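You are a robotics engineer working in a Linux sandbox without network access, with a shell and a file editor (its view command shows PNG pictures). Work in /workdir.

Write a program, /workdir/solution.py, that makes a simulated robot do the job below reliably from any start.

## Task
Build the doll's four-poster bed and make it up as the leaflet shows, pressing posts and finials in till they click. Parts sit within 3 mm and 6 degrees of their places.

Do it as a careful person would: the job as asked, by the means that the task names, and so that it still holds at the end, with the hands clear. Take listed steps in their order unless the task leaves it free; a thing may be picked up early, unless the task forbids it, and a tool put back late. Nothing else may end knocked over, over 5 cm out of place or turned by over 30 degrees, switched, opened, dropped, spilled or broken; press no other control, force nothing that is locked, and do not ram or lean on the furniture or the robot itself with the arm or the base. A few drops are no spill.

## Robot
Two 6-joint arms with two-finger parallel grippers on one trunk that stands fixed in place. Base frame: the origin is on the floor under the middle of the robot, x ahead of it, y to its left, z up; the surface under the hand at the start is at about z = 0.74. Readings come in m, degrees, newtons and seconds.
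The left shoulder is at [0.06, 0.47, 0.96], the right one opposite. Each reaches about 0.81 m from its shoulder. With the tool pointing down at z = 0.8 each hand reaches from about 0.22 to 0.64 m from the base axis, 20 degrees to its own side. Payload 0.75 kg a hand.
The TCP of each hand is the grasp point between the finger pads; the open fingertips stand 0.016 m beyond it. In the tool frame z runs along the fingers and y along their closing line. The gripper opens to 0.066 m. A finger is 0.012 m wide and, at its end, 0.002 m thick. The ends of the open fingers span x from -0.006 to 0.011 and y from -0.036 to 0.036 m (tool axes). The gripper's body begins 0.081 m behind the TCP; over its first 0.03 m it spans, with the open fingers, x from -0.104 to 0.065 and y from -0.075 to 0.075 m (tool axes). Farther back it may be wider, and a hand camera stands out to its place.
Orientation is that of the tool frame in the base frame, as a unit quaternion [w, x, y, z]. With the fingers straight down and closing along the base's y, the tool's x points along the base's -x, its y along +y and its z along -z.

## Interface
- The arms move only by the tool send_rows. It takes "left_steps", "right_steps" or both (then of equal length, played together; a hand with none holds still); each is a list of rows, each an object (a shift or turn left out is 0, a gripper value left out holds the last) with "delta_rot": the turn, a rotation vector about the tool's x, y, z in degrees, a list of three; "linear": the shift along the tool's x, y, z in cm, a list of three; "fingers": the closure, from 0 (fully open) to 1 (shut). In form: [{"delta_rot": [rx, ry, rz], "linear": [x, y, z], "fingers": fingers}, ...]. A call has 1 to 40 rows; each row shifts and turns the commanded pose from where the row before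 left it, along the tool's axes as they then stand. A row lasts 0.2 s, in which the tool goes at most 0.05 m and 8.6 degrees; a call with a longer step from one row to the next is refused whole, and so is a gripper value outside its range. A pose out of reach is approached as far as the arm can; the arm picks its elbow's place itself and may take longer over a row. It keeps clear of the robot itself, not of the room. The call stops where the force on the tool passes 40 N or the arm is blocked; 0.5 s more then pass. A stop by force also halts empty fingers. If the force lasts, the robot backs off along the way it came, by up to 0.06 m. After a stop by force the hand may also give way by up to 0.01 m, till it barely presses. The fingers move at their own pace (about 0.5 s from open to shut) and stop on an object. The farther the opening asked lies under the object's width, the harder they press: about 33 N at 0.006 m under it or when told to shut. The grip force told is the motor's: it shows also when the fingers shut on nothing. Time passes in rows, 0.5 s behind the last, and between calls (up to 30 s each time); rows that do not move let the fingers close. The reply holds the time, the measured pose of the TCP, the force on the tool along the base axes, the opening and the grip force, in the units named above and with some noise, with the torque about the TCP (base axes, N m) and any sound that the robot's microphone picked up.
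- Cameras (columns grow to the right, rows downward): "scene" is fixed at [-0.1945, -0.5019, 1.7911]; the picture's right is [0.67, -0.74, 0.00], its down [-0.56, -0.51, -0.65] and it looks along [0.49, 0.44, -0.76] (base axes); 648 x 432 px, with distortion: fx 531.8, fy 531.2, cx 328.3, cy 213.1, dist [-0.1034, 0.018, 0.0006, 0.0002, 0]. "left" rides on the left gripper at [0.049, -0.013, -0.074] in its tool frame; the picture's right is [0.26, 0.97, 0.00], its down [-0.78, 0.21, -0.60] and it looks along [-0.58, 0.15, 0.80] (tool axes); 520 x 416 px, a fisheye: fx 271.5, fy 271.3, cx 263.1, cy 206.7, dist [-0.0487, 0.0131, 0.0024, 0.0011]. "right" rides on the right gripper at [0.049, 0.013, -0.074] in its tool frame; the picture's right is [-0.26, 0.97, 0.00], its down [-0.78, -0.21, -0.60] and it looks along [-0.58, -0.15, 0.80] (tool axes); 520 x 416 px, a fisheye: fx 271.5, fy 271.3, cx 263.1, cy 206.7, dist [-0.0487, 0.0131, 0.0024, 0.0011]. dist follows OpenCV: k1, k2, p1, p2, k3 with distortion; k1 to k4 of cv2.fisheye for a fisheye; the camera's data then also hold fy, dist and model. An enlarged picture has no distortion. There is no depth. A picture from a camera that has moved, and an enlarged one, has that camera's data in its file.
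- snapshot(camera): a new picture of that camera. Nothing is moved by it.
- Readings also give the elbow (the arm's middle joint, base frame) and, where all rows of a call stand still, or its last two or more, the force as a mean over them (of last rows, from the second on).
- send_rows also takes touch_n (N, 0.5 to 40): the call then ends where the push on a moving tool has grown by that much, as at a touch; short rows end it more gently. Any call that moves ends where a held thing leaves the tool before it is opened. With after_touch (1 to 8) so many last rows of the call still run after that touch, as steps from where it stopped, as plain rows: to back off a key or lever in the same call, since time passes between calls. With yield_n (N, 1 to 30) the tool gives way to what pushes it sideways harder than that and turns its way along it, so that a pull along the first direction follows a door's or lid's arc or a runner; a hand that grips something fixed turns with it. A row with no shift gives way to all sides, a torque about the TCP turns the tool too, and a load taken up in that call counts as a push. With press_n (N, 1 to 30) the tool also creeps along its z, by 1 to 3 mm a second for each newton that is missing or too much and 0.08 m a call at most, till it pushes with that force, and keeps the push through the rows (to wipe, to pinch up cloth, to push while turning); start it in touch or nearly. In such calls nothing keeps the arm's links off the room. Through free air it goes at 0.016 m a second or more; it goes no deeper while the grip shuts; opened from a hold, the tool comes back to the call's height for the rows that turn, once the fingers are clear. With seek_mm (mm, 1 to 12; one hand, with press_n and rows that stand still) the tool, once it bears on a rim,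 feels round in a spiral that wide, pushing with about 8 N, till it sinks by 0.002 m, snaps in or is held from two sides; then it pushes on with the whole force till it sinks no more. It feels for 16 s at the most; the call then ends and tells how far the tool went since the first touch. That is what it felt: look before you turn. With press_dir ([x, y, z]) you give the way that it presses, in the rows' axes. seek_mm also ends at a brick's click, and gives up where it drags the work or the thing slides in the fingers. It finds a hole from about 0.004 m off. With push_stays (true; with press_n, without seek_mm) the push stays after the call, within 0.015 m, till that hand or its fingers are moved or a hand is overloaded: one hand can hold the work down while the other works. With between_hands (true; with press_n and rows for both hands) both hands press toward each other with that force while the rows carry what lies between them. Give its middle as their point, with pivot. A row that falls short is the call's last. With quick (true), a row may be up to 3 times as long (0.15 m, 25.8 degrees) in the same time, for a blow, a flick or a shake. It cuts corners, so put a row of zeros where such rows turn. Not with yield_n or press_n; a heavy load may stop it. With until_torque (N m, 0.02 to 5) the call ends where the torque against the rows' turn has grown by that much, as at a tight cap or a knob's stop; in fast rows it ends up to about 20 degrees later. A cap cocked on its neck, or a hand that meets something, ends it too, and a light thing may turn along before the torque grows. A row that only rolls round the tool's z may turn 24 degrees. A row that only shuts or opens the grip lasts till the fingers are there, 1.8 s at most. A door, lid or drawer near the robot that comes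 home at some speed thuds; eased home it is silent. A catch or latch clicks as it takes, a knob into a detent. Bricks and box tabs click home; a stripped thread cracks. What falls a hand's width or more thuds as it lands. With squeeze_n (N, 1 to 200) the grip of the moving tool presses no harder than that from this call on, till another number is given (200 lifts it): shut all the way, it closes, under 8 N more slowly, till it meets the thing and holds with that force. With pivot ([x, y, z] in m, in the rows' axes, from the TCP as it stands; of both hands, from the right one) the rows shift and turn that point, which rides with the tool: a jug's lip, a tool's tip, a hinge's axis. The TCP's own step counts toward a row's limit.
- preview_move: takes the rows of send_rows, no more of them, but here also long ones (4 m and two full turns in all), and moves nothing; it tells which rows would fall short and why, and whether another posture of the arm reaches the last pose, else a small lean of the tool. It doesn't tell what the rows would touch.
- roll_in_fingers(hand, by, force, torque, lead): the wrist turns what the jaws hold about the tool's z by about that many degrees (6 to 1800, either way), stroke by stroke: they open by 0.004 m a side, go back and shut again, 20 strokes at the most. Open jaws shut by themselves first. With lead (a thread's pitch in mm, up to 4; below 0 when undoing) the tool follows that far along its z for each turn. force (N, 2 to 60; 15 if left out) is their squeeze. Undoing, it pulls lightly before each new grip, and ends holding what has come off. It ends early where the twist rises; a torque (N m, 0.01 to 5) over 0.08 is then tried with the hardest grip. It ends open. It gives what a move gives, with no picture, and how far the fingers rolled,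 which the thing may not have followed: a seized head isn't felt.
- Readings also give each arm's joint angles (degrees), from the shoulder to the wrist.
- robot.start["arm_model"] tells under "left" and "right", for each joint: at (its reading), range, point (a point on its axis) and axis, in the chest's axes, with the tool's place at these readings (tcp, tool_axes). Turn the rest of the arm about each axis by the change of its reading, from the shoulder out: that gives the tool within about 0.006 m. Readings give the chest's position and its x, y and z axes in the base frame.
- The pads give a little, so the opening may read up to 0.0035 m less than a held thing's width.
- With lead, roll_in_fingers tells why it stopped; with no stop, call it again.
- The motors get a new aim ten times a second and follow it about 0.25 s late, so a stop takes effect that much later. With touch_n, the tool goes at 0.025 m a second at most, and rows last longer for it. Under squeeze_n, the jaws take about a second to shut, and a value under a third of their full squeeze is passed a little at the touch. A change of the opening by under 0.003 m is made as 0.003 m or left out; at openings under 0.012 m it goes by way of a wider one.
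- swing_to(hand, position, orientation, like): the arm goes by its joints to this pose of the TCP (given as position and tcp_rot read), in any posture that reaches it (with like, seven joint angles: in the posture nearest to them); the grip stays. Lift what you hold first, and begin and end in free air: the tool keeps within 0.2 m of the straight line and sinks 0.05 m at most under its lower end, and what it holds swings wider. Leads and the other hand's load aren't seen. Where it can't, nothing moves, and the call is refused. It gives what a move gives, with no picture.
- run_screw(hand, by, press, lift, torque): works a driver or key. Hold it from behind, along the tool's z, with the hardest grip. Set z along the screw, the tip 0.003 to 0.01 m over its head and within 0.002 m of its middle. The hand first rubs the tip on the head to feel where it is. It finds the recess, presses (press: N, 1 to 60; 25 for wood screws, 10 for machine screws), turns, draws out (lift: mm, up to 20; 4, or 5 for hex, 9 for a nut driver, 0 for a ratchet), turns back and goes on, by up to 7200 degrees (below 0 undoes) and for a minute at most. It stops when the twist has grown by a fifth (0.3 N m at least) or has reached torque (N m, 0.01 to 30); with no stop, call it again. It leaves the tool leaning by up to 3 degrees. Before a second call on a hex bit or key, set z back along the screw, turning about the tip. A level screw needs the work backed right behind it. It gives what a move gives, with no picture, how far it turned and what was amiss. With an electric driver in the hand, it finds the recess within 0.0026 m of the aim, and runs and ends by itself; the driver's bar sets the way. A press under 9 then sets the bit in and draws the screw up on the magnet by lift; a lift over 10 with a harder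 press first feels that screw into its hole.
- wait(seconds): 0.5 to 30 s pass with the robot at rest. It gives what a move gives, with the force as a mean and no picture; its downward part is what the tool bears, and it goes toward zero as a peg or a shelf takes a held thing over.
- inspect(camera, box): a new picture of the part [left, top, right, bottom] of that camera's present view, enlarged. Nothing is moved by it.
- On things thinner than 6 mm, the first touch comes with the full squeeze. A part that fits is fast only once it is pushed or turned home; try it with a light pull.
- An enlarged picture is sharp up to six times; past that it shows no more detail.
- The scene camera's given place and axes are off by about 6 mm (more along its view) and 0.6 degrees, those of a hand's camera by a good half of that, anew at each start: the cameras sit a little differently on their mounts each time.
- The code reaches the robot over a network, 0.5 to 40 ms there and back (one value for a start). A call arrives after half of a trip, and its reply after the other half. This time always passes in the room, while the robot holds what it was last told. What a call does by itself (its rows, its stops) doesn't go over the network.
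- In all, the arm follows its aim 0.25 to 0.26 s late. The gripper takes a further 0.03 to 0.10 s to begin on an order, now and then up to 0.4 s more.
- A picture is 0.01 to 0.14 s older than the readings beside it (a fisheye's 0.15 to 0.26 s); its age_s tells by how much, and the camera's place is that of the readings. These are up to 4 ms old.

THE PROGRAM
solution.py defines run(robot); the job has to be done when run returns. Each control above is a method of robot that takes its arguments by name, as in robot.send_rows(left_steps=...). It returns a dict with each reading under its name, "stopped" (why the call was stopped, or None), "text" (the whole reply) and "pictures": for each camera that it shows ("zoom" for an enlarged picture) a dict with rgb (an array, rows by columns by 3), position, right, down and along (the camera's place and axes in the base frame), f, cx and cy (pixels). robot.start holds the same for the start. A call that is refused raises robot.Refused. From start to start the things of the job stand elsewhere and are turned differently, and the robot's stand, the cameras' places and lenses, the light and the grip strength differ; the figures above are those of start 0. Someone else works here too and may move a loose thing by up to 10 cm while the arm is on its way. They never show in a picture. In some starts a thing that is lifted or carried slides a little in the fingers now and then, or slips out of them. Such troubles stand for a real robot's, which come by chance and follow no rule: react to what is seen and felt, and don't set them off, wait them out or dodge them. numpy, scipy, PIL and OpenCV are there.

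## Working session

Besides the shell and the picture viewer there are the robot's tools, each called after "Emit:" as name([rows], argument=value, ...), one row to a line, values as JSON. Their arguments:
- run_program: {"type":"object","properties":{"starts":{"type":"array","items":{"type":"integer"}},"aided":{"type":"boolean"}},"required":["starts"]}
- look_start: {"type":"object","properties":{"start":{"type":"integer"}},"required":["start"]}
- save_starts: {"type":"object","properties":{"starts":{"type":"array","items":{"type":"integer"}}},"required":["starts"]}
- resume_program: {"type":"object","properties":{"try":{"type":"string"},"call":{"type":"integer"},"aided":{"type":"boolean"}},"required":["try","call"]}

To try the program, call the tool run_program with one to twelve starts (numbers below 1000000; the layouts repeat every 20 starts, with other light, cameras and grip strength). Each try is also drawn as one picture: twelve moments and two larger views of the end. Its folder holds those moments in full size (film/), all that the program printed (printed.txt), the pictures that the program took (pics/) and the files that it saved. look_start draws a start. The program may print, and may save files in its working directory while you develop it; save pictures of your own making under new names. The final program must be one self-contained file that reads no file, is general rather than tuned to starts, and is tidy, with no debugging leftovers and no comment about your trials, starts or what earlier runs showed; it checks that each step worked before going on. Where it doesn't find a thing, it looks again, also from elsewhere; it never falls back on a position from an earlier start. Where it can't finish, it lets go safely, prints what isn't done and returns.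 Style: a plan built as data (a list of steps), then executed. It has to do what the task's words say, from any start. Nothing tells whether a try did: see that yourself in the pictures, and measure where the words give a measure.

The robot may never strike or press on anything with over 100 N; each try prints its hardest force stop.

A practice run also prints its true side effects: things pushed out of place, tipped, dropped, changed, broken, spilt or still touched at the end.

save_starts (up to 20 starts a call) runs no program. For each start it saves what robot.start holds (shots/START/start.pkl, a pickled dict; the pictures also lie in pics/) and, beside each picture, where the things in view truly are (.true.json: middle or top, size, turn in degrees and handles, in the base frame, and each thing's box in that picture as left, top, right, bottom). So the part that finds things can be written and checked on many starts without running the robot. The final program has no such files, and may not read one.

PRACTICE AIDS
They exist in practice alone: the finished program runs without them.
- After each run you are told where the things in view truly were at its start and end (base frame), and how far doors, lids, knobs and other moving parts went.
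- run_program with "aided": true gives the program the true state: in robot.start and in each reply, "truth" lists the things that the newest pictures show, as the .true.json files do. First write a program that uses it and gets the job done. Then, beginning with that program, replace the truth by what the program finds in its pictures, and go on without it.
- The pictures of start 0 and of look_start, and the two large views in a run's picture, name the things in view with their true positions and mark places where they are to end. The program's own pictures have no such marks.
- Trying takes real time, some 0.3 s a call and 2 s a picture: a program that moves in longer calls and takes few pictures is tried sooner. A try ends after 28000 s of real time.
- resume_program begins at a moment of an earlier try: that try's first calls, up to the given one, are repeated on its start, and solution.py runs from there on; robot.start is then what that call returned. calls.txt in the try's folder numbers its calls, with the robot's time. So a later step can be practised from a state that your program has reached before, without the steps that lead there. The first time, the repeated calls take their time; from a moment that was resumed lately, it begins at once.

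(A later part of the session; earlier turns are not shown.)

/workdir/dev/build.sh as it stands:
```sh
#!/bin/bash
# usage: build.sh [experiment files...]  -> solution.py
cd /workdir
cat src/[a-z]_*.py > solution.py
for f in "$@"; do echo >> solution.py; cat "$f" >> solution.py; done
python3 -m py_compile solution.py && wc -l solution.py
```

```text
truly, at the end (base frame, m): linen trundle middle [0.515, 0.019, 0.776], turned -90.0 degrees; headboard middle [0.526, 0.086, 0.815], turned -180.0 degrees; footboard middle [0.528, -0.02, 0.795], turned -29.0 degrees; striped mattress middle [0.478, 0.33, 0.758], turned -101.0 degrees; patchwork quilt middle [0.445, 0.195, 0.753], turned 163.0 degrees; bed pillow middle [0.598, 0.309, 0.755], turned 115.0 degrees; canopy frame middle [0.44, -0.21, 0.757], turned -90.0 degrees; bed post middle [0.545, -0.145, 0.808], turned -90.0 degrees; bed post middle [0.545, -0.203, 0.808], turned -90.0 degrees; bed post middle [0.545, -0.261, 0.808], turned -90.0 degrees; bed post middle [0.545, -0.319, 0.808], turned -90.0 degrees; brass finial middle [0.345, 0.385, 0.755], turned -19.0 degrees; brass finial middle [0.4, 0.015, 0.755], turned 41.0 degrees; brass finial middle [0.516, -0.304, 0.755], turned -15.0 degrees; brass finial middle [0.382, -0.346, 0.755], turned 10.0 degrees; bed frame middle [0.505, 0.019, 0.774], turned -90.0 degrees
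Trouble: the footboard has slipped out of the fingers.
Traceback (most recent call last):
  File "solution.py", line 2404, in run
    if not R.do(step):
           ~~~~^^^^^^
  File "solution.py", line 2249, in do
    return self.persist(self.install, step, part)
           ~~~~~~~~~~~~^^^^^^^^^^^^^^^^^^^^^^^^^^
  File "solution.py", line 1829, in persist
    action(*arguments)
    ~~~~~~^^^^^^^^^^^^
  File "solution.py", line 2239, in install
    taken = not part.begun and self.fetch(part, step.place)
                               ~~~~~~~~~~^^^^^^^^^^^^^^^^^^
  File "solution.py", line 2028, in fetch
    self.find(part, place)
    ~~~~~~~~~^^^^^^^^^^^^^
  File "solution.py", line 1892, in find
    if self.examine(part):
       ~~~~~~~~~~~~^^^^^^
  File "solution.py", line 1862, in examine
    part.merit = pin_down(views, self.things(), part)
                 ~~~~~~~~^^^^^^^^^^^^^^^^^^^^^^^^^^^^
  File "solution.py", line 1176, in pin_down
    seen = best_fit(views, bodies, part, starts, reaches, seen)
TypeError: best_fit() takes 5 positional arguments but 6 were given

start 104: the program crashed; ended at 90 s after 42 calls; force stops 0; side effects: none; picture: runs/034_start104/film.png
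truly, at the start (base frame, m): linen trundle middle [0.403, 0.048, 0.758], turned -170.0 degrees; headboard middle [0.39, 0.205, 0.777], turned -90.0 degrees; footboard middle [0.39, -0.165, 0.766], turned -90.0 degrees; striped mattress middle [0.47, 0.225, 0.758], turned -90.0 degrees; patchwork quilt middle [0.663, 0.311, 0.753], turned 14.0 degrees; bed pillow middle [0.338, 0.256, 0.755], turned -111.0 degrees; canopy frame middle [0.49, -0.21, 0.757], turned -90.0 degrees; bed post middle [0.595, -0.145, 0.808], turned -90.0 degrees; bed post middle [0.595, -0.203, 0.808], turned -90.0 degrees; bed post middle [0.595, -0.261, 0.808], turned -90.0 degrees; bed post middle [0.595, -0.319, 0.808], turned -90.0 degrees; brass finial middle [0.415, 0.403, 0.755], turned 115.0 degrees; brass finial middle [0.535, 0.343, 0.755], turned 0.0 degrees; brass finial middle [0.377, -0.118, 0.755], turned -149.0 degrees; brass finial middle [0.409, -0.248, 0.755], turned -103.0 degrees; grey project board middle [0.5, 0.02, 0.751], turned -90.0 degrees
truly, at the end (base frame, m): linen trundle middle [0.403, 0.048, 0.758], turned -170.0 degrees; headboard middle [0.39, 0.205, 0.777], turned -90.0 degrees; footboard middle [0.39, -0.165, 0.766], turned -90.0 degrees; striped mattress middle [0.47, 0.225, 0.758], turned -90.0 degrees; patchwork quilt middle [0.663, 0.311, 0.753], turned 14.0 degrees; bed pillow middle [0.338, 0.256, 0.755], turned -111.0 degrees; canopy frame middle [0.49, -0.21, 0.757], turned -90.0 degrees; bed post middle [0.595, -0.145, 0.808], turned -90.0 degrees; bed post middle [0.595, -0.203, 0.808], turned -90.0 degrees; bed post middle [0.595, -0.261, 0.808], turned -90.0 degrees; bed post middle [0.595, -0.319, 0.808], turned -90.0 degrees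; brass finial middle [0.415, 0.403, 0.755], turned 115.0 degrees; brass finial middle [0.535, 0.343, 0.755], turned 0.0 degrees; brass finial middle [0.377, -0.118, 0.755], turned -149.0 degrees; brass finial middle [0.409, -0.248, 0.755], turned -103.0 degrees; grey project board middle [0.5, 0.02, 0.751], turned -90.0 degrees
Traceback (most recent call last):
  File "solution.py", line 2404, in run
    if not R.do(step):
           ~~~~^^^^^^
  File "solution.py", line 2249, in do
    return self.persist(self.install, step, part)
           ~~~~~~~~~~~~^^^^^^^^^^^^^^^^^^^^^^^^^^
  File "solution.py", line 1829, in persist
    action(*arguments)
    ~~~~~~^^^^^^^^^^^^
  File "solution.py", line 2239, in install
    taken = not part.begun and self.fetch(part, step.place)
                               ~~~~~~~~~~^^^^^^^^^^^^^^^^^^
  File "solution.py", line 2028, in fetch
    self.find(part, place)
    ~~~~~~~~~^^^^^^^^^^^^^
  File "solution.py", line 1888, in find
    if self.examine(part):
       ~~~~~~~~~~~~^^^^^^
  File "solution.py", line 1862, in examine
    part.merit = pin_down(views, self.things(), part)
                 ~~~~~~~~^^^^^^^^^^^^^^^^^^^^^^^^^^^^
  File "solution.py", line 1176, in pin_down
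    seen = best_fit(views, bodies, part, starts, reaches, seen)
TypeError: best_fit() takes 5 positional arguments but 6 were given

start 107: the program crashed; ended at 189 s after 107 calls; force stops 0; side effects: none; picture: runs/034_start107/film.png
truly, at the start (base frame, m): linen trundle middle [0.347, -0.08, 0.758], turned -90.0 degrees; headboard middle [0.34, 0.105, 0.777], turned -90.0 degrees; footboard middle [0.34, -0.265, 0.766], turned -90.0 degrees; striped mattress middle [0.42, 0.125, 0.758], turned -90.0 degrees; patchwork quilt middle [0.474, 0.246, 0.753], turned -24.0 degrees; bed pillow middle [0.298, 0.058, 0.755], turned 170.0 degrees; canopy frame middle [0.447, -0.29, 0.757], turned -84.0 degrees; bed post middle [0.545, -0.245, 0.808], turned -90.0 degrees; bed post middle [0.545, -0.303, 0.808], turned -90.0 degrees; bed post middle [0.545, -0.361, 0.808], turned -90.0 degrees; bed post middle [0.545, -0.419, 0.808], turned -90.0 degrees; brass finial middle [0.528, 0.17, 0.755], turned 163.0 degrees; brass finial middle [0.517, -0.448, 0.755], turned 136.0 degrees; grey project board middle [0.45, -0.08, 0.751], turned -90.0 degrees; bed frame middle [0.504, -0.08, 0.774], turned -90.0 degrees
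truly, at the end (base frame, m): linen trundle middle [0.513, -0.08, 0.776], turned -90.0 degrees; headboard middle [0.345, 0.097, 0.764], turned -39.0 degrees; footboard middle [0.34, -0.265, 0.766], turned -90.0 degrees; striped mattress middle [0.42, 0.125, 0.758], turned -90.0 degrees; patchwork quilt middle [0.474, 0.246, 0.753], turned -24.0 degrees; bed pillow middle [0.298, 0.058, 0.755], turned 170.0 degrees; canopy frame middle [0.447, -0.29, 0.757], turned -84.0 degrees; bed post middle [0.545, -0.245, 0.808], turned -90.0 degrees; bed post middle [0.545, -0.303, 0.808], turned -90.0 degrees; bed post middle [0.545, -0.361, 0.808], turned -90.0 degrees; bed post middle [0.545, -0.419, 0.808], turned -90.0 degrees; brass finial middle [0.528, 0.172, 0.755], turned 73.0 degrees; brass finial middle [0.479, 0.319, 0.746], turned -151.0 degrees; brass finial middle [0.6, -0.28, 0.755], turned 88.0 degrees; brass finial middle [0.52, -0.445, 0.755], turned 47.0 degrees; grey project board middle [0.45, -0.08, 0.751], turned -90.0 degrees
Trouble: the headboard has slipped out of the fingers.
Traceback (most recent call last):
  File "solution.py", line 2404, in run
    if not R.do(step):
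           ~~~~^^^^^^
  File "solution.py", line 2249, in do
    return self.persist(self.install, step, part)
           ~~~~~~~~~~~~^^^^^^^^^^^^^^^^^^^^^^^^^^
  File "solution.py", line 1829, in persist
    action(*arguments)
    ~~~~~~^^^^^^^^^^^^
  File "solution.py", line 2239, in install
    taken = not part.begun and self.fetch(part, step.place)
                               ~~~~~~~~~~^^^^^^^^^^^^^^^^^^
  File "solution.py", line 2028, in fetch
    self.find(part, place)
    ~~~~~~~~~^^^^^^^^^^^^^
  File "solution.py", line 1892, in find
    if self.examine(part):
       ~~~~~~~~~~~~^^^^^^
  File "solution.py", line 1862, in examine
    part.merit = pin_down(views, self.things(), part)
                 ~~~~~~~~^^^^^^^^^^^^^^^^^^^^^^^^^^^^
  File "solution.py", line 1176, in pin_down
    seen = best_fit(views, bodies, part, starts, reaches, seen)
TypeError: best_fit() takes 5 positional arguments but 6 were given

start 108: the program crashed; ended at 87 s after 42 calls; force stops 0; side effects: none; picture: runs/034_start108/film.png
truly, at the start (base frame, m): linen trundle middle [0.397, 0.02, 0.758], turned -90.0 degrees; headboard middle [0.39, 0.205, 0.777], turned -90.0 degrees; footboard middle [0.39, -0.165, 0.766], turned -90.0 degrees; striped mattress middle [0.472, 0.296, 0.758], turned 69.0 degrees; patchwork quilt middle [0.628, 0.2, 0.753], turned -90.0 degrees; bed pillow middle [0.347, 0.113, 0.755], turned -99.0 degrees; canopy frame middle [0.498, -0.242, 0.757], turned -63.0 degrees; bed post middle [0.595, -0.145, 0.808], turned -90.0 degrees; bed post middle [0.595, -0.203, 0.808], turned -90.0 degrees; bed post middle [0.595, -0.261, 0.808], turned -90.0 degrees; bed post middle [0.595, -0.319, 0.808], turned -90.0 degrees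; brass finial middle [0.546, 0.316, 0.755], turned 104.0 degrees; brass finial middle [0.414, 0.101, 0.755], turned -117.0 degrees; brass finial middle [0.36, -0.22, 0.755], turned -53.0 degrees; brass finial middle [0.328, -0.112, 0.746], turned -118.0 degrees; grey project board middle [0.5, 0.02, 0.751], turned -90.0 degrees
truly, at the end (base frame, m): linen trundle middle [0.397, 0.02, 0.758], turned -90.0 degrees; headboard middle [0.39, 0.205, 0.777], turned -90.0 degrees; footboard middle [0.39, -0.165, 0.766], turned -90.0 degrees; striped mattress middle [0.472, 0.296, 0.758], turned 69.0 degrees; patchwork quilt middle [0.628, 0.2, 0.753], turned -90.0 degrees; bed pillow middle [0.347, 0.113, 0.755], turned -99.0 degrees; canopy frame middle [0.498, -0.242, 0.757], turned -63.0 degrees; bed post middle [0.595, -0.145, 0.808], turned -90.0 degrees; bed post middle [0.595, -0.203, 0.808], turned -90.0 degrees; bed post middle [0.595, -0.261, 0.808], turned -90.0 degrees; bed post middle [0.595, -0.319, 0.808], turned -90.0 degrees; brass finial middle [0.546, 0.316, 0.755], turned 104.0 degrees; brass finial middle [0.414, 0.101, 0.755], turned -117.0 degrees; brass finial middle [0.36, -0.22, 0.755], turned -53.0 degrees; brass finial middle [0.328, -0.112, 0.746], turned -118.0 degrees; grey project board middle [0.5, 0.02, 0.751], turned -90.0 degrees
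Traceback (most recent call last):
  File "solution.py", line 2404, in run
    if not R.do(step):
           ~~~~^^^^^^
  File "solution.py", line 2249, in do
    return self.persist(self.install, step, part)
           ~~~~~~~~~~~~^^^^^^^^^^^^^^^^^^^^^^^^^^
  File "solution.py", line 1829, in persist
    action(*arguments)
    ~~~~~~^^^^^^^^^^^^
  File "solution.py", line 2239, in install
    taken = not part.begun and self.fetch(part, step.place)
                               ~~~~~~~~~~^^^^^^^^^^^^^^^^^^
  File "solution.py", line 2028, in fetch
    self.find(part, place)
    ~~~~~~~~~^^^^^^^^^^^^^
  File "solution.py", line 1888, in find
    if self.examine(part):
       ~~~~~~~~~~~~^^^^^^
  File "solution.py", line 1862, in examine
    part.merit = pin_down(views, self.things(), part)
                 ~~~~~~~~^^^^^^^^^^^^^^^^^^^^^^^^^^^^
  File "solution.py", line 1176, in pin_down
    seen = best_fit(views, bodies, part, starts, reaches, seen)
TypeError: best_fit() takes 5 positional arguments but 6 were given

start 109: the program crashed; ended at 294 s after 186 calls; force stops 0; side effects: none; picture: runs/034_start109/film.png
truly, at the start (base frame, m): linen trundle middle [0.338, 0.075, 0.758], turned -100.0 degrees; headboard middle [0.34, 0.205, 0.777], turned -90.0 degrees; footboard middle [0.34, -0.165, 0.766], turned -90.0 degrees; striped mattress middle [0.407, 0.234, 0.758], turned -109.0 degrees; patchwork quilt middle [0.493, 0.394, 0.753], turned 123.0 degrees; bed pillow middle [0.38, 0.375, 0.755], turned -106.0 degrees; canopy frame middle [0.435, -0.32, 0.757], turned 53.0 degrees; bed post middle [0.545, -0.145, 0.808], turned -90.0 degrees; bed post middle [0.545, -0.203, 0.808], turned -90.0 degrees; bed post middle [0.545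, -0.261, 0.808], turned -90.0 degrees; bed post middle [0.545, -0.319, 0.808], turned -90.0 degrees; brass finial middle [0.574, 0.297, 0.755], turned 11.0 degrees; brass finial middle [0.558, 0.386, 0.755], turned 18.0 degrees; brass finial middle [0.581, -0.315, 0.755], turned -178.0 degrees; brass finial middle [0.314, -0.171, 0.755], turned 131.0 degrees; grey project board middle [0.45, 0.02, 0.751], turned -90.0 degrees
truly, at the end (base frame, m): linen trundle middle [0.514, 0.02, 0.776], turned -90.0 degrees; headboard middle [0.526, 0.09, 0.815], turned 180.0 degrees; footboard middle [0.525, -0.048, 0.804], turned 0.0 degrees; striped mattress middle [0.491, 0.214, 0.758], turned -103.0 degrees; patchwork quilt middle [0.493, 0.394, 0.753], turned 123.0 degrees; bed pillow middle [0.38, 0.375, 0.755], turned -106.0 degrees; canopy frame middle [0.435, -0.32, 0.757], turned 53.0 degrees; bed post middle [0.545, -0.145, 0.808], turned -90.0 degrees; bed post middle [0.545, -0.203, 0.808], turned -90.0 degrees; bed post middle [0.545, -0.261, 0.808], turned -90.0 degrees; bed post middle [0.545, -0.319, 0.808], turned -90.0 degrees; brass finial middle [0.574, 0.296, 0.755], turned -79.0 degrees; brass finial middle [0.558, 0.385, 0.755], turned -71.0 degrees; brass finial middle [0.581, -0.311, 0.755], turned 93.0 degrees; brass finial middle [0.317, -0.169, 0.755], turned 42.0 degrees; bed frame middle [0.504, 0.02, 0.774], turned -90.0 degrees
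Traceback (most recent call last):
  File "solution.py", line 2404, in run
    if not R.do(step):
           ~~~~^^^^^^
  File "solution.py", line 2249, in do
    return self.persist(self.install, step, part)
           ~~~~~~~~~~~~^^^^^^^^^^^^^^^^^^^^^^^^^^
  File "solution.py", line 1829, in persist
    action(*arguments)
    ~~~~~~^^^^^^^^^^^^
  File "solution.py", line 2239, in install
    taken = not part.begun and self.fetch(part, step.place)
                               ~~~~~~~~~~^^^^^^^^^^^^^^^^^^
  File "solution.py", line 2028, in fetch
    self.find(part, place)
    ~~~~~~~~~^^^^^^^^^^^^^
  File "solution.py", line 1888, in find
    if self.examine(part):
       ~~~~~~~~~~~~^^^^^^
  File "solution.py", line 1862, in examine
    part.merit = pin_down(views, self.things(), part)
                 ~~~~~~~~^^^^^^^^^^^^^^^^^^^^^^^^^^^^
  File "solution.py", line 1176, in pin_down
    seen = best_fit(views, bodies, part, starts, reaches, seen)
TypeError: best_fit() takes 5 positional arguments but 6 were given

start 111: the program crashed; ended at 877 s after 525 calls; force stops 0; side effects: none; picture: runs/034_start111/film.png
truly, at the start (base frame, m): linen trundle middle [0.399, 0.031, 0.758], turned -58.0 degrees; headboard middle [0.39, 0.255, 0.777], turned -90.0 degrees; footboard middle [0.39, -0.115, 0.766], turned -90.0 degrees; striped mattress middle [0.453, 0.31, 0.758], turned 109.0 degrees; patchwork quilt middle [0.6, 0.239, 0.753], turned -14.0 degrees; bed pillow middle [0.402, 0.19, 0.755], turned -15.0 degrees; canopy frame middle [0.49, -0.16, 0.757], turned -90.0 degrees; bed post middle [0.595, -0.095, 0.808], turned -90.0 degrees; bed post middle [0.595, -0.153, 0.808], turned -90.0 degrees; bed post middle [0.595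, -0.211, 0.808], turned -90.0 degrees; bed post middle [0.595, -0.269, 0.808], turned -90.0 degrees; brass finial middle [0.589, 0.426, 0.755], turned -74.0 degrees; brass finial middle [0.406, 0.454, 0.755], turned 58.0 degrees; brass finial middle [0.644, -0.131, 0.755], turned -124.0 degrees; brass finial middle [0.557, -0.313, 0.755], turned -29.0 degrees; grey project board middle [0.5, 0.07, 0.751], turned -90.0 degrees
truly, at the end (base frame, m): linen trundle middle [0.563, 0.07, 0.776], turned -90.0 degrees; headboard middle [0.575, 0.138, 0.815], turned -180.0 degrees; footboard middle [0.575, 0.002, 0.804], turned 0.0 degrees; striped mattress middle [0.575, 0.069, 0.797], turned -90.0 degrees; patchwork quilt middle [0.575, 0.054, 0.81], turned 90.0 degrees; bed pillow middle [0.575, 0.114, 0.812], turned 90.0 degrees; canopy frame middle [0.49, -0.16, 0.757], turned -90.0 degrees; bed post middle [0.611, 0.002, 0.847], turned -59.0 degrees; bed post middle [0.611, 0.138, 0.847], turned -130.0 degrees; bed post middle [0.558, -0.121, 0.768], turned 129.0 degrees; bed post middle [0.595, -0.269, 0.808], turned -90.0 degrees; brass finial middle [0.407, 0.453, 0.755], turned -31.0 degrees; brass finial middle [0.647, -0.133, 0.755], turned -35.0 degrees; brass finial middle [0.559, -0.31, 0.755], turned 61.0 degrees; bed frame middle [0.554, 0.07, 0.774], turned -90.0 degrees; grey project board middle [0.5, 0.07, 0.751], turned -90.0 degrees
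Trouble: the quilt has slipped out of the fingers.
Trouble: the post has slid in the fingers.
Trouble: the post has slipped out of the fingers.
Traceback (most recent call last):
  File "solution.py", line 2404, in run
    if not R.do(step):
           ~~~~^^^^^^
  File "solution.py", line 2249, in do
    return self.persist(self.install, step, part)
           ~~~~~~~~~~~~^^^^^^^^^^^^^^^^^^^^^^^^^^
  File "solution.py", line 1829, in persist
    action(*arguments)
    ~~~~~~^^^^^^^^^^^^
  File "solution.py", line 2239, in install
    taken = not part.begun and self.fetch(part, step.place)
                               ~~~~~~~~~~^^^^^^^^^^^^^^^^^^
  File "solution.py", line 2028, in fetch
    self.find(part, place)
    ~~~~~~~~~^^^^^^^^^^^^^
  File "solution.py", line 1892, in find
    if self.examine(part):
       ~~~~~~~~~~~~^^^^^^
  File "solution.py", line 1862, in examine
    part.merit = pin_down(views, self.things(), part)
                 ~~~~~~~~^^^^^^^^^^^^^^^^^^^^^^^^^^^^
  File "solution.py", line 1176, in pin_down
    seen = best_fit(views, bodies, part, starts, reaches, seen)
TypeError: best_fit() takes 5 positional arguments but 6 were given

start 112: the program crashed; ended at 162 s after 88 calls; force stops 0; side effects: none; picture: runs/034_start112/film.png
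truly, at the start (base frame, m): linen trundle middle [0.321, -0.018, 0.758], turned -105.0 degrees; headboard middle [0.34, 0.205, 0.777], turned -90.0 degrees; footboard middle [0.34, -0.165, 0.766], turned -90.0 degrees; striped mattress middle [0.407, 0.278, 0.758], turned -74.0 degrees; patchwork quilt middle [0.545, 0.34, 0.753], turned 9.0 degrees; bed pillow middle [0.377, 0.382, 0.755], turned -24.0 degrees; canopy frame middle [0.455, -0.269, 0.757], turned -99.0 degrees; bed post middle [0.545, -0.145, 0.808], turned -90.0 degrees; bed post middle [0.545, -0.203, 0.808], turned -90.0 degrees; bed post middle [0.545, -0.261, 0.808], turned -90.0 degrees; bed post middle [0.545, -0.319, 0.808], turned -90.0 degrees; brass finial middle [0.533, 0.404, 0.755], turned 54.0 degrees; brass finial middle [0.293, 0.183, 0.755], turned -70.0 degrees; brass finial middle [0.596, -0.375, 0.75], turned -64.0 degrees; brass finial middle [0.456, -0.163, 0.755], turned 3.0 degrees; grey project board middle [0.45, 0.02, 0.751], turned -90.0 degrees
truly, at the end (base frame, m): linen trundle middle [0.514, 0.019, 0.776], turned -90.0 degrees; headboard middle [0.34, 0.205, 0.777], turned -90.0 degrees; footboard middle [0.34, -0.165, 0.766], turned -90.0 degrees; striped mattress middle [0.407, 0.278, 0.758], turned -74.0 degrees; patchwork quilt middle [0.545, 0.34, 0.753], turned 9.0 degrees; bed pillow middle [0.377, 0.382, 0.755], turned -24.0 degrees; canopy frame middle [0.455, -0.269, 0.757], turned -99.0 degrees; bed post middle [0.545, -0.145, 0.808], turned -90.0 degrees; bed post middle [0.545, -0.203, 0.808], turned -90.0 degrees; bed post middle [0.545, -0.261, 0.808], turned -90.0 degrees; bed post middle [0.545, -0.319, 0.808], turned -90.0 degrees; brass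 finial middle [0.534, 0.403, 0.755], turned -34.0 degrees; brass finial middle [0.295, 0.183, 0.755], turned 18.0 degrees; brass finial middle [0.596, -0.375, 0.75], turned -64.0 degrees; brass finial middle [0.456, -0.167, 0.755], turned -87.0 degrees; grey project board middle [0.45, 0.02, 0.751], turned -90.0 degrees
Traceback (most recent call last):
  File "solution.py", line 2404, in run
    if not R.do(step):
           ~~~~^^^^^^
  File "solution.py", line 2249, in do
    return self.persist(self.install, step, part)
           ~~~~~~~~~~~~^^^^^^^^^^^^^^^^^^^^^^^^^^
  File "solution.py", line 1829, in persist
    action(*arguments)
    ~~~~~~^^^^^^^^^^^^
  File "solution.py", line 2239, in install
    taken = not part.begun and self.fetch(part, step.place)
                               ~~~~~~~~~~^^^^^^^^^^^^^^^^^^
  File "solution.py", line 2028, in fetch
    self.find(part, place)
    ~~~~~~~~~^^^^^^^^^^^^^
  File "solution.py", line 1888, in find
    if self.examine(part):
       ~~~~~~~~~~~~^^^^^^
  File "solution.py", line 1862, in examine
    part.merit = pin_down(views, self.things(), part)
                 ~~~~~~~~^^^^^^^^^^^^^^^^^^^^^^^^^^^^
  File "solution.py", line 1176, in pin_down
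    seen = best_fit(views, bodies, part, starts, reaches, seen)
TypeError: best_fit() takes 5 positional arguments but 6 were given

start 114: the program crashed; ended at 199 s after 117 calls; force stops 0; side effects: none; picture: runs/034_start114/film.png
truly, at the start (base frame, m): linen trundle middle [0.383, 0.022, 0.758], turned 150.0 degrees; headboard middle [0.39, 0.255, 0.777], turned -90.0 degrees; footboard middle [0.39, -0.115, 0.766], turned -90.0 degrees; striped mattress middle [0.498, 0.459, 0.758], turned -176.0 degrees; patchwork quilt middle [0.567, 0.328, 0.753], turned 26.0 degrees; bed pillow middle [0.596, 0.431, 0.755], turned -137.0 degrees; canopy frame middle [0.521, -0.333, 0.754], turned -94.0 degrees; bed post middle [0.595, -0.095, 0.808], turned -90.0 degrees; bed post middle [0.595, -0.153, 0.808], turned -90.0 degrees; bed post middle [0.595, -0.211, 0.808], turned -90.0 degrees; bed post middle [0.595, -0.269, 0.808], turned -90.0 degrees; brass finial middle [0.413, 0.319, 0.755], turned 72.0 degrees; brass finial middle [0.42, 0.248, 0.755], turned -107.0 degrees; brass finial middle [0.643, -0.174, 0.755], turned 123.0 degrees; brass finial middle [0.355, -0.229, 0.755], turned -109.0 degrees; grey project board middle [0.5, 0.07, 0.751], turned -90.0 degrees
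truly, at the end (base frame, m): linen trundle middle [0.564, 0.07, 0.776], turned -90.0 degrees; headboard middle [0.41, 0.233, 0.763], turned -117.0 degrees; footboard middle [0.39, -0.115, 0.766], turned -90.0 degrees; striped mattress middle [0.498, 0.459, 0.758], turned -176.0 degrees; patchwork quilt middle [0.567, 0.328, 0.753], turned 26.0 degrees; bed pillow middle [0.596, 0.431, 0.755], turned -137.0 degrees; canopy frame middle [0.521, -0.333, 0.754], turned -94.0 degrees; bed post middle [0.595, -0.095, 0.808], turned -90.0 degrees; bed post middle [0.595, -0.153, 0.808], turned -90.0 degrees; bed post middle [0.595, -0.211, 0.808], turned -90.0 degrees; bed post middle [0.595, -0.269, 0.808], turned -90.0 degrees; brass finial middle [0.415, 0.319, 0.755], turned 17.0 degrees; brass finial middle [0.421, 0.248, 0.755], turned -34.0 degrees; brass finial middle [0.358, -0.231, 0.755], turned -35.0 degrees; grey project board middle [0.5, 0.07, 0.751], turned -90.0 degrees; bed frame middle [0.554, 0.07, 0.774], turned -90.0 degrees
Trouble: the headboard has slipped out of the fingers.
Traceback (most recent call last):
  File "solution.py", line 2404, in run
    if not R.do(step):
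           ~~~~^^^^^^
  File "solution.py", line 2249, in do
    return self.persist(self.install, step, part)
           ~~~~~~~~~~~~^^^^^^^^^^^^^^^^^^^^^^^^^^
  File "solution.py", line 1829, in persist
    action(*arguments)
    ~~~~~~^^^^^^^^^^^^
  File "solution.py", line 2239, in install
    taken = not part.begun and self.fetch(part, step.place)
                               ~~~~~~~~~~^^^^^^^^^^^^^^^^^^
  File "solution.py", line 2028, in fetch
    self.find(part, place)
    ~~~~~~~~~^^^^^^^^^^^^^
  File "solution.py", line 1892, in find
    if self.examine(part):
       ~~~~~~~~~~~~^^^^^^
  File "solution.py", line 1862, in examine
    part.merit = pin_down(views, self.things(), part)
                 ~~~~~~~~^^^^^^^^^^^^^^^^^^^^^^^^^^^^
  File "solution.py", line 1176, in pin_down
    seen = best_fit(views, bodies, part, starts, reaches, seen)
TypeError: best_fit() takes 5 positional arguments but 6 were given

start 117: the program crashed; ended at 186 s after 110 calls; force stops 0; side effects: none; picture: runs/034_start117/film.png
truly, at the start (base frame, m): linen trundle middle [0.325, 0.098, 0.758], turned -148.0 degrees; headboard middle [0.34, 0.205, 0.777], turned -90.0 degrees; footboard middle [0.34, -0.165, 0.766], turned -90.0 degrees; striped mattress middle [0.409, 0.407, 0.758], turned -75.0 degrees; patchwork quilt middle [0.437, 0.241, 0.753], turned 70.0 degrees; bed pillow middle [0.489, 0.339, 0.755], turned -141.0 degrees; canopy frame middle [0.447, -0.268, 0.757], turned 88.0 degrees; bed post middle [0.545, -0.145, 0.808], turned -90.0 degrees; bed post middle [0.545, -0.203, 0.808], turned -90.0 degrees; bed post middle [0.545, -0.261, 0.808], turned -90.0 degrees; bed post middle [0.545, -0.319, 0.808], turned -90.0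 degrees; brass finial middle [0.277, 0.303, 0.746], turned -176.0 degrees; brass finial middle [0.557, 0.332, 0.755], turned 138.0 degrees; brass finial middle [0.572, -0.152, 0.755], turned 162.0 degrees; brass finial middle [0.324, -0.063, 0.755], turned -75.0 degrees; grey project board middle [0.45, 0.02, 0.751], turned -90.0 degrees
truly, at the end (base frame, m): linen trundle middle [0.513, 0.02, 0.776], turned -90.0 degrees; headboard middle [0.548, 0.138, 0.763], turned 156.0 degrees; footboard middle [0.34, -0.165, 0.766], turned -90.0 degrees; striped mattress middle [0.409, 0.407, 0.758], turned -75.0 degrees; patchwork quilt middle [0.437, 0.241, 0.753], turned 70.0 degrees; bed pillow middle [0.489, 0.339, 0.755], turned -141.0 degrees; canopy frame middle [0.447, -0.268, 0.757], turned 88.0 degrees; bed post middle [0.545, -0.145, 0.808], turned -90.0 degrees; bed post middle [0.545, -0.203, 0.808], turned -90.0 degrees; bed post middle [0.545, -0.261, 0.808], turned -90.0 degrees; bed post middle [0.545, -0.319, 0.808], turned -90.0 degrees; brass finial middle [0.277, 0.303, 0.746], turned -176.0 degrees; brass finial middle [0.558, 0.333, 0.755], turned 56.0 degrees; brass finial middle [0.573, -0.148, 0.755], turned 75.0 degrees; brass finial middle [0.328, -0.062, 0.755], turned 7.0 degrees; bed frame middle [0.504, 0.02, 0.774], turned -90.0 degrees
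Trouble: the headboard has slipped out of the fingers.
Traceback (most recent call last):
  File "solution.py", line 2404, in run
    if not R.do(step):
           ~~~~^^^^^^
  File "solution.py", line 2249, in do
    return self.persist(self.install, step, part)
           ~~~~~~~~~~~~^^^^^^^^^^^^^^^^^^^^^^^^^^
  File "solution.py", line 1829, in persist
    action(*arguments)
    ~~~~~~^^^^^^^^^^^^
  File "solution.py", line 2239, in install
    taken = not part.begun and self.fetch(part, step.place)
                               ~~~~~~~~~~^^^^^^^^^^^^^^^^^^
  File "solution.py", line 2028, in fetch
    self.find(part, place)
    ~~~~~~~~~^^^^^^^^^^^^^
  File "solution.py", line 1892, in find
    if self.examine(part):
       ~~~~~~~~~~~~^^^^^^
  File "solution.py", line 1862, in examine
    part.merit = pin_down(views, self.things(), part)
                 ~~~~~~~~^^^^^^^^^^^^^^^^^^^^^^^^^^^^
  File "solution.py", line 1176, in pin_down
    seen = best_fit(views, bodies, part, starts, reaches, seen)
TypeError: best_fit() takes 5 positional arguments but 6 were given
```

```bash
cd /workdir; cat dev/rec.py; cat dev/b5.sh; cat dev/x5.py; cat dev/x4.py; wc -l src/*
```

```text
# dev only: records every call and reply
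import pickle,time
np.set_printoptions(precision=2,suppress=True,linewidth=200)
LOGF=open('log.txt','w') if __import__('os').getcwd()!='/workdir' else None
class Recorder:
    def __init__(s,robot):
        s.robot=robot; s.start=robot.start; s.Refused=robot.Refused; s.f=open('calls.pkl','wb'); s.n=0; s.truth=robot.start.get('truth'); s.time=0; s.last=robot.start
        pickle.dump(('start',{},robot.start),s.f)
    def __getattr__(s,name):
        def call(**k):
            try: r=getattr(s.robot,name)(**k)
            except s.Refused as e: pickle.dump((name,k,str(e)),s.f); s.f.flush(); print('REFUSED',name,e); raise
            s.n+=1; pickle.dump((name,k,r),s.f); s.f.flush()
            if r.get('truth'): s.truth=r['truth']
            if 'time' in r: s.time=r['time']; s.last=r
            extra=[l for l in r['text'].split('\n') if not l.startswith(('time','left_','right_','chest','left joints','right joints'))]
            if extra and name not in('snapshot','inspect'): print(f'  [{s.n} {s.time}]',' | '.join(extra)[:200],file=LOGF)
            return r
        return call
def fmt(g): return f'{(g[:3]*1e3).round(1)} {np.degrees(g[3:]).round(2)}'
KINDNAME={'bed frame':'bed','linen trundle':'trundle','striped mattress':'mattress','patchwork quilt':'quilt','bed pillow':'pillow','canopy frame':'canopy','brass finial':'finial','bed post':'post','headboard':'headboard','footboard':'footboard'}
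DEV={}
def vs_truth(part):
    tr=DEV['robot'].truth or []
    b=[t for t in tr if 'grey' in t['name']]
    if b: DEV['O']=np.array([*b[0]['centre'][:2],.749])
    L=[t for t in tr if KINDNAME.get(t['name'])==part.kind]; R=part.pose[:3,:3]
    s=f"{part.kind}@{(part.centre*1e3).round(1)} yaw{np.degrees(np.arctan2(R[1,0],R[0,0])):.1f} tilt{angle(R[:,2],Z):.1f}"
    if L and 'O' in DEV:
        t=min(L,key=lambda t:norm(np.array(t['centre'])-DEV['O']-part.centre))
        s+=f" (true {((np.array(t['centre'])-DEV['O'])*1e3).round().astype(int)} {t['yaw']+90:.0f} {t['tilt']})"
    return s
def note(*a):
    print(f"[{DEV['robot'].n+DEV.get('n0',0)} {DEV['robot'].time:.0f}]",*(vs_truth(x) if isinstance(x,Part) else (f'{x*1e3:.1f}mm' if abs(x)<.07 else f'{x:.2f}') if isinstance(x,float) else x for x in a),flush=True,file=LOGF)
def dump(R,tag,**extra):
    n=DEV['robot'].n+DEV.get('n0',0)
    D=dict(n=n,extra=extra,tag=tag,key=[DEV['robot'].last[h+'_position'] for h in HANDS],t=DEV['robot'].time,O=DEV.get('O'),arms=[dict(o=dict(a.offsets.__dict__),l=dict(a.lead.__dict__),cam=a.camera.local,tone=a.mat_tone,aim=a.aim,held=R.parts.index(a.held) if a.held else None,hold=(a.hold,a.hold_opening,a.clicked)) for a in R.arms],
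      bed=(R.bed.local,R.bed.doubt),parts=[{k:v for k,v in p.__dict__.items() if k not in('parent','solids','corners','middle')} for p in R.parts],start=DEV['start'])
    pickle.dump(D,open(f'state_{tag}.pkl','wb')); print('DUMP',tag,'call',n,flush=True,file=LOGF)
def begin(robot,cls,state=None):
    robot=DEV['robot']=Recorder(robot); DEV['start']=robot.start
    import glob
    if robot.start['time']==0: DEV['R']=cls(robot); return DEV['R']
    key=[robot.start[h+'_position'] for h in HANDS]
    if not state:
        L=[(norm(np.ravel(pickle.load(open(f,'rb')).get('key',9))-np.ravel(key))+abs(pickle.load(open(f,'rb')).get('t',-9)-robot.start['time']),f) for f in sorted(glob.glob('/workdir/runs/*/state_*.pkl'))[-200:]]
        state=min(L)[1]; print('resuming',state,round(min(L)[0],3))
    D=pickle.load(open(state,'rb')); now=robot.start; DEV['start']=robot.start=D['start']; DEV['n0']=D['n']; DEV['tag']=D.get('tag'); DEV['extra']=D.get('extra')
    if D['O'] is not None: DEV['O']=D['O']
    R=cls(robot); R.parts=[Part(d['kind']) for d in D['parts']]
    for p,d in zip(R.parts,D['parts']): p.__dict__.update(d); p.parent=R.bed if p.placed else None
    if 'bed' in D: R.bed.local,R.bed.doubt=D['bed']
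    DEV['R']=R
    for a,d in zip(R.arms,D['arms']):
        a.offsets.__dict__.update(d['o']); a.lead.__dict__.update(d['l']); a.camera.local=d['cam']; a.mat_tone=d['tone']; a.aim=d['aim']; a.hold,a.hold_opening,a.clicked=d.get('hold',(None,0,False))
        if d['held'] is not None: a.held=R.parts[d['held']]; a.held.parent=a.tool
    R.arms[0].call(robot.wait,seconds=.5)
    return R
def sketch(views,bodies,fitted):
    if 'robot' not in DEV or not DEV.get('draw',True): return
    ims=[]
    for v in views:
        im=v.rgb.astype(np.uint8).copy(); P,u,n,m,o=outline(v,bodies,fitted,7)
        if len(P):
            off,s=find_edges(v,u,n,m,4)
            for j,x in enumerate(u): cv2.circle(im,tuple((x*16).astype(int)),14,(0,255,0) if abs(off[j])<1.6 and s[j]>.12 else (255,0,255),-1,cv2.LINE_AA,4)
        ims.append(cv2.resize(im,(520,520)))
    cv2.imwrite(f"fit_{DEV['robot'].n+DEV.get('n0',0):04d}.jpg",np.hstack(ims)[...,::-1])
_fit,_best_fit=fit,best_fit
def fit(views,bodies,fitted,unknowns,reaches):
    r=_fit(views,bodies,fitted,unknowns,reaches)
    if sum(not getattr(u,"placed",False) for u in unknowns)>2: sketch(views,bodies,fitted)
    return r
def best_fit(views,bodies,part,starts,reaches):
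    r=_best_fit(views,bodies,part,starts,reaches)
    if reaches!=(1.5,1,.6,.35): sketch(views,[b for b in bodies if b is not part]+[part],[part])
    if __import__('sys')._getframe(1).f_code.co_name=='examine': snap('examine',views,part)
    return r
_vi=View.__init__
def _init(s,p,c): _vi(s,p,c); s.call=DEV['robot'].n if 'robot' in DEV else 0
View.__init__=_init
def snap(tag,views,part):
    R=DEV['R']
    with open('harvest.pkl','ab') as f: pickle.dump(dict(tag=tag,n=DEV['robot'].n,views=[dict(call=v.call,cam=v.camera.pose,mat=v.mat,hand=[a.hand for a in R.arms if a.camera is v.camera]) for v in views],part=R.parts.index(part) if part in R.parts else None,
        parts=[(p.kind,p.pose,p.placed,p.carried) for p in R.parts],bed=R.bed.pose,arms=[(a.hand,a.pose,a.opening) for a in R.arms],truth=DEV['robot'].truth,O=DEV.get('O')),f)
_locate=Room.locate
def _loc(s,views,parts=(),reaches=CLOSELY):
    r=_locate(s,views,parts,reaches); snap(__import__('sys')._getframe(2).f_code.co_name,views,parts[0] if parts else None); return r
Room.locate=_loc
def force(a): return np.round(DEV['robot'].last[a.hand+'_ft_force'],1)
#!/bin/bash
cd /workdir; sed "s/__STOP__/${1:-99}/g" dev/x5.py > /tmp/x.py; dev/build.sh dev/rec.py /tmp/x.py
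# dev only: practise picking up again; some parts are let fall once on their way
RNG=np.random.default_rng()
_follow=Arm.follow
def follow(s,path,free=True):
    if s.held and len(path)>8 and not getattr(s.held,'fell',False) and __import__('sys')._getframe(3).f_code.co_name=='hover' and not DEV['R'].setbacks:
        s.held.fell=True
        if RNG.random()<DROP:
            C=np.array([apply(s.offsets.pose(q)@s.held.local,s.held.middle) for q in path]); d=norm((C-DEV['R'].bed.centre)[:,:2])
            k=int(np.abs(d-RNG.uniform(d.min(),max(d.min(),.15) if RNG.random()<.5 else d.max())).argmin())
            _follow(s,path[:k+1],free); note('LET FALL',s.held)
            s.grip(min(s.opening+.012,.066)); s.call(s.robot.wait,seconds=.5); s.grip(0)
            note('did not fall'); path=path[k:]
    _follow(s,path,free)
Arm.follow=follow
DROP=.3
class Late(Exception): pass
_call=Arm.call
def call(s,control,**k):
    if time.time()-DEV['T0']>8500 or DEV['robot'].n>DEV.get('limit',9999): raise Late
    return _call(s,control,**k)
Arm.call=call
def run(robot):
    DEV['T0']=T0=time.time(); R=begin(robot,Job)
    if not R.parts:
        R.survey(); dump(R,'survey')
    done=sum(p.placed for p in R.parts)
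    try:
        for k,step in enumerate(PLAN):
            if done<=k<int('__STOP__'):
                DEV['limit']=DEV['robot'].n+420
                if not R.do(step):
                    print('FAILED',k+1,step.kind); note('FAILED',k+1,step.kind); dump(R,f'f{k+1:02d}'); break
                dump(R,f'{k+1:02d}_{step.kind}'); note('real',round(time.time()-T0),'cpu',round(time.process_time()))
        else: print('ALL DONE')
        R.wind_up()
    except Late: print('LATE',k+1,step.kind); note('LATE',k+1,step.kind); dump(R,f'f{k+1:02d}')
STOP=int('__STOP__') if '__STOP__'.isdigit() else 99
def run(robot):
    R=begin(robot,Job); T0=time.time()
    if not R.parts:
        R.survey(); dump(R,'survey')
        for p in R.parts[6:]: note('surveyed',float(p.merit),p)
    done=sum(p.placed for p in R.parts)
    for k,step in enumerate(PLAN):
        if done<=k<STOP:
            if not R.do(step):
                print('FAILED',k+1,step.kind); break
            dump(R,f'{k+1:02d}_{step.kind}'); note('real',round(time.time()-T0),'cpu',round(time.process_time()))
    else: print('ALL DONE')
    R.wind_up()
    76 src/a_math.py
   139 src/b_solid.py
   117 src/c_model.py
   207 src/d_vision.py
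   103 src/e_kin.py
   303 src/f_arm.py
   252 src/g_find.py
   290 src/h_room.py
   291 src/i_plan.py
   278 src/j_work.py
   225 src/k_job.py
  2281 total
```

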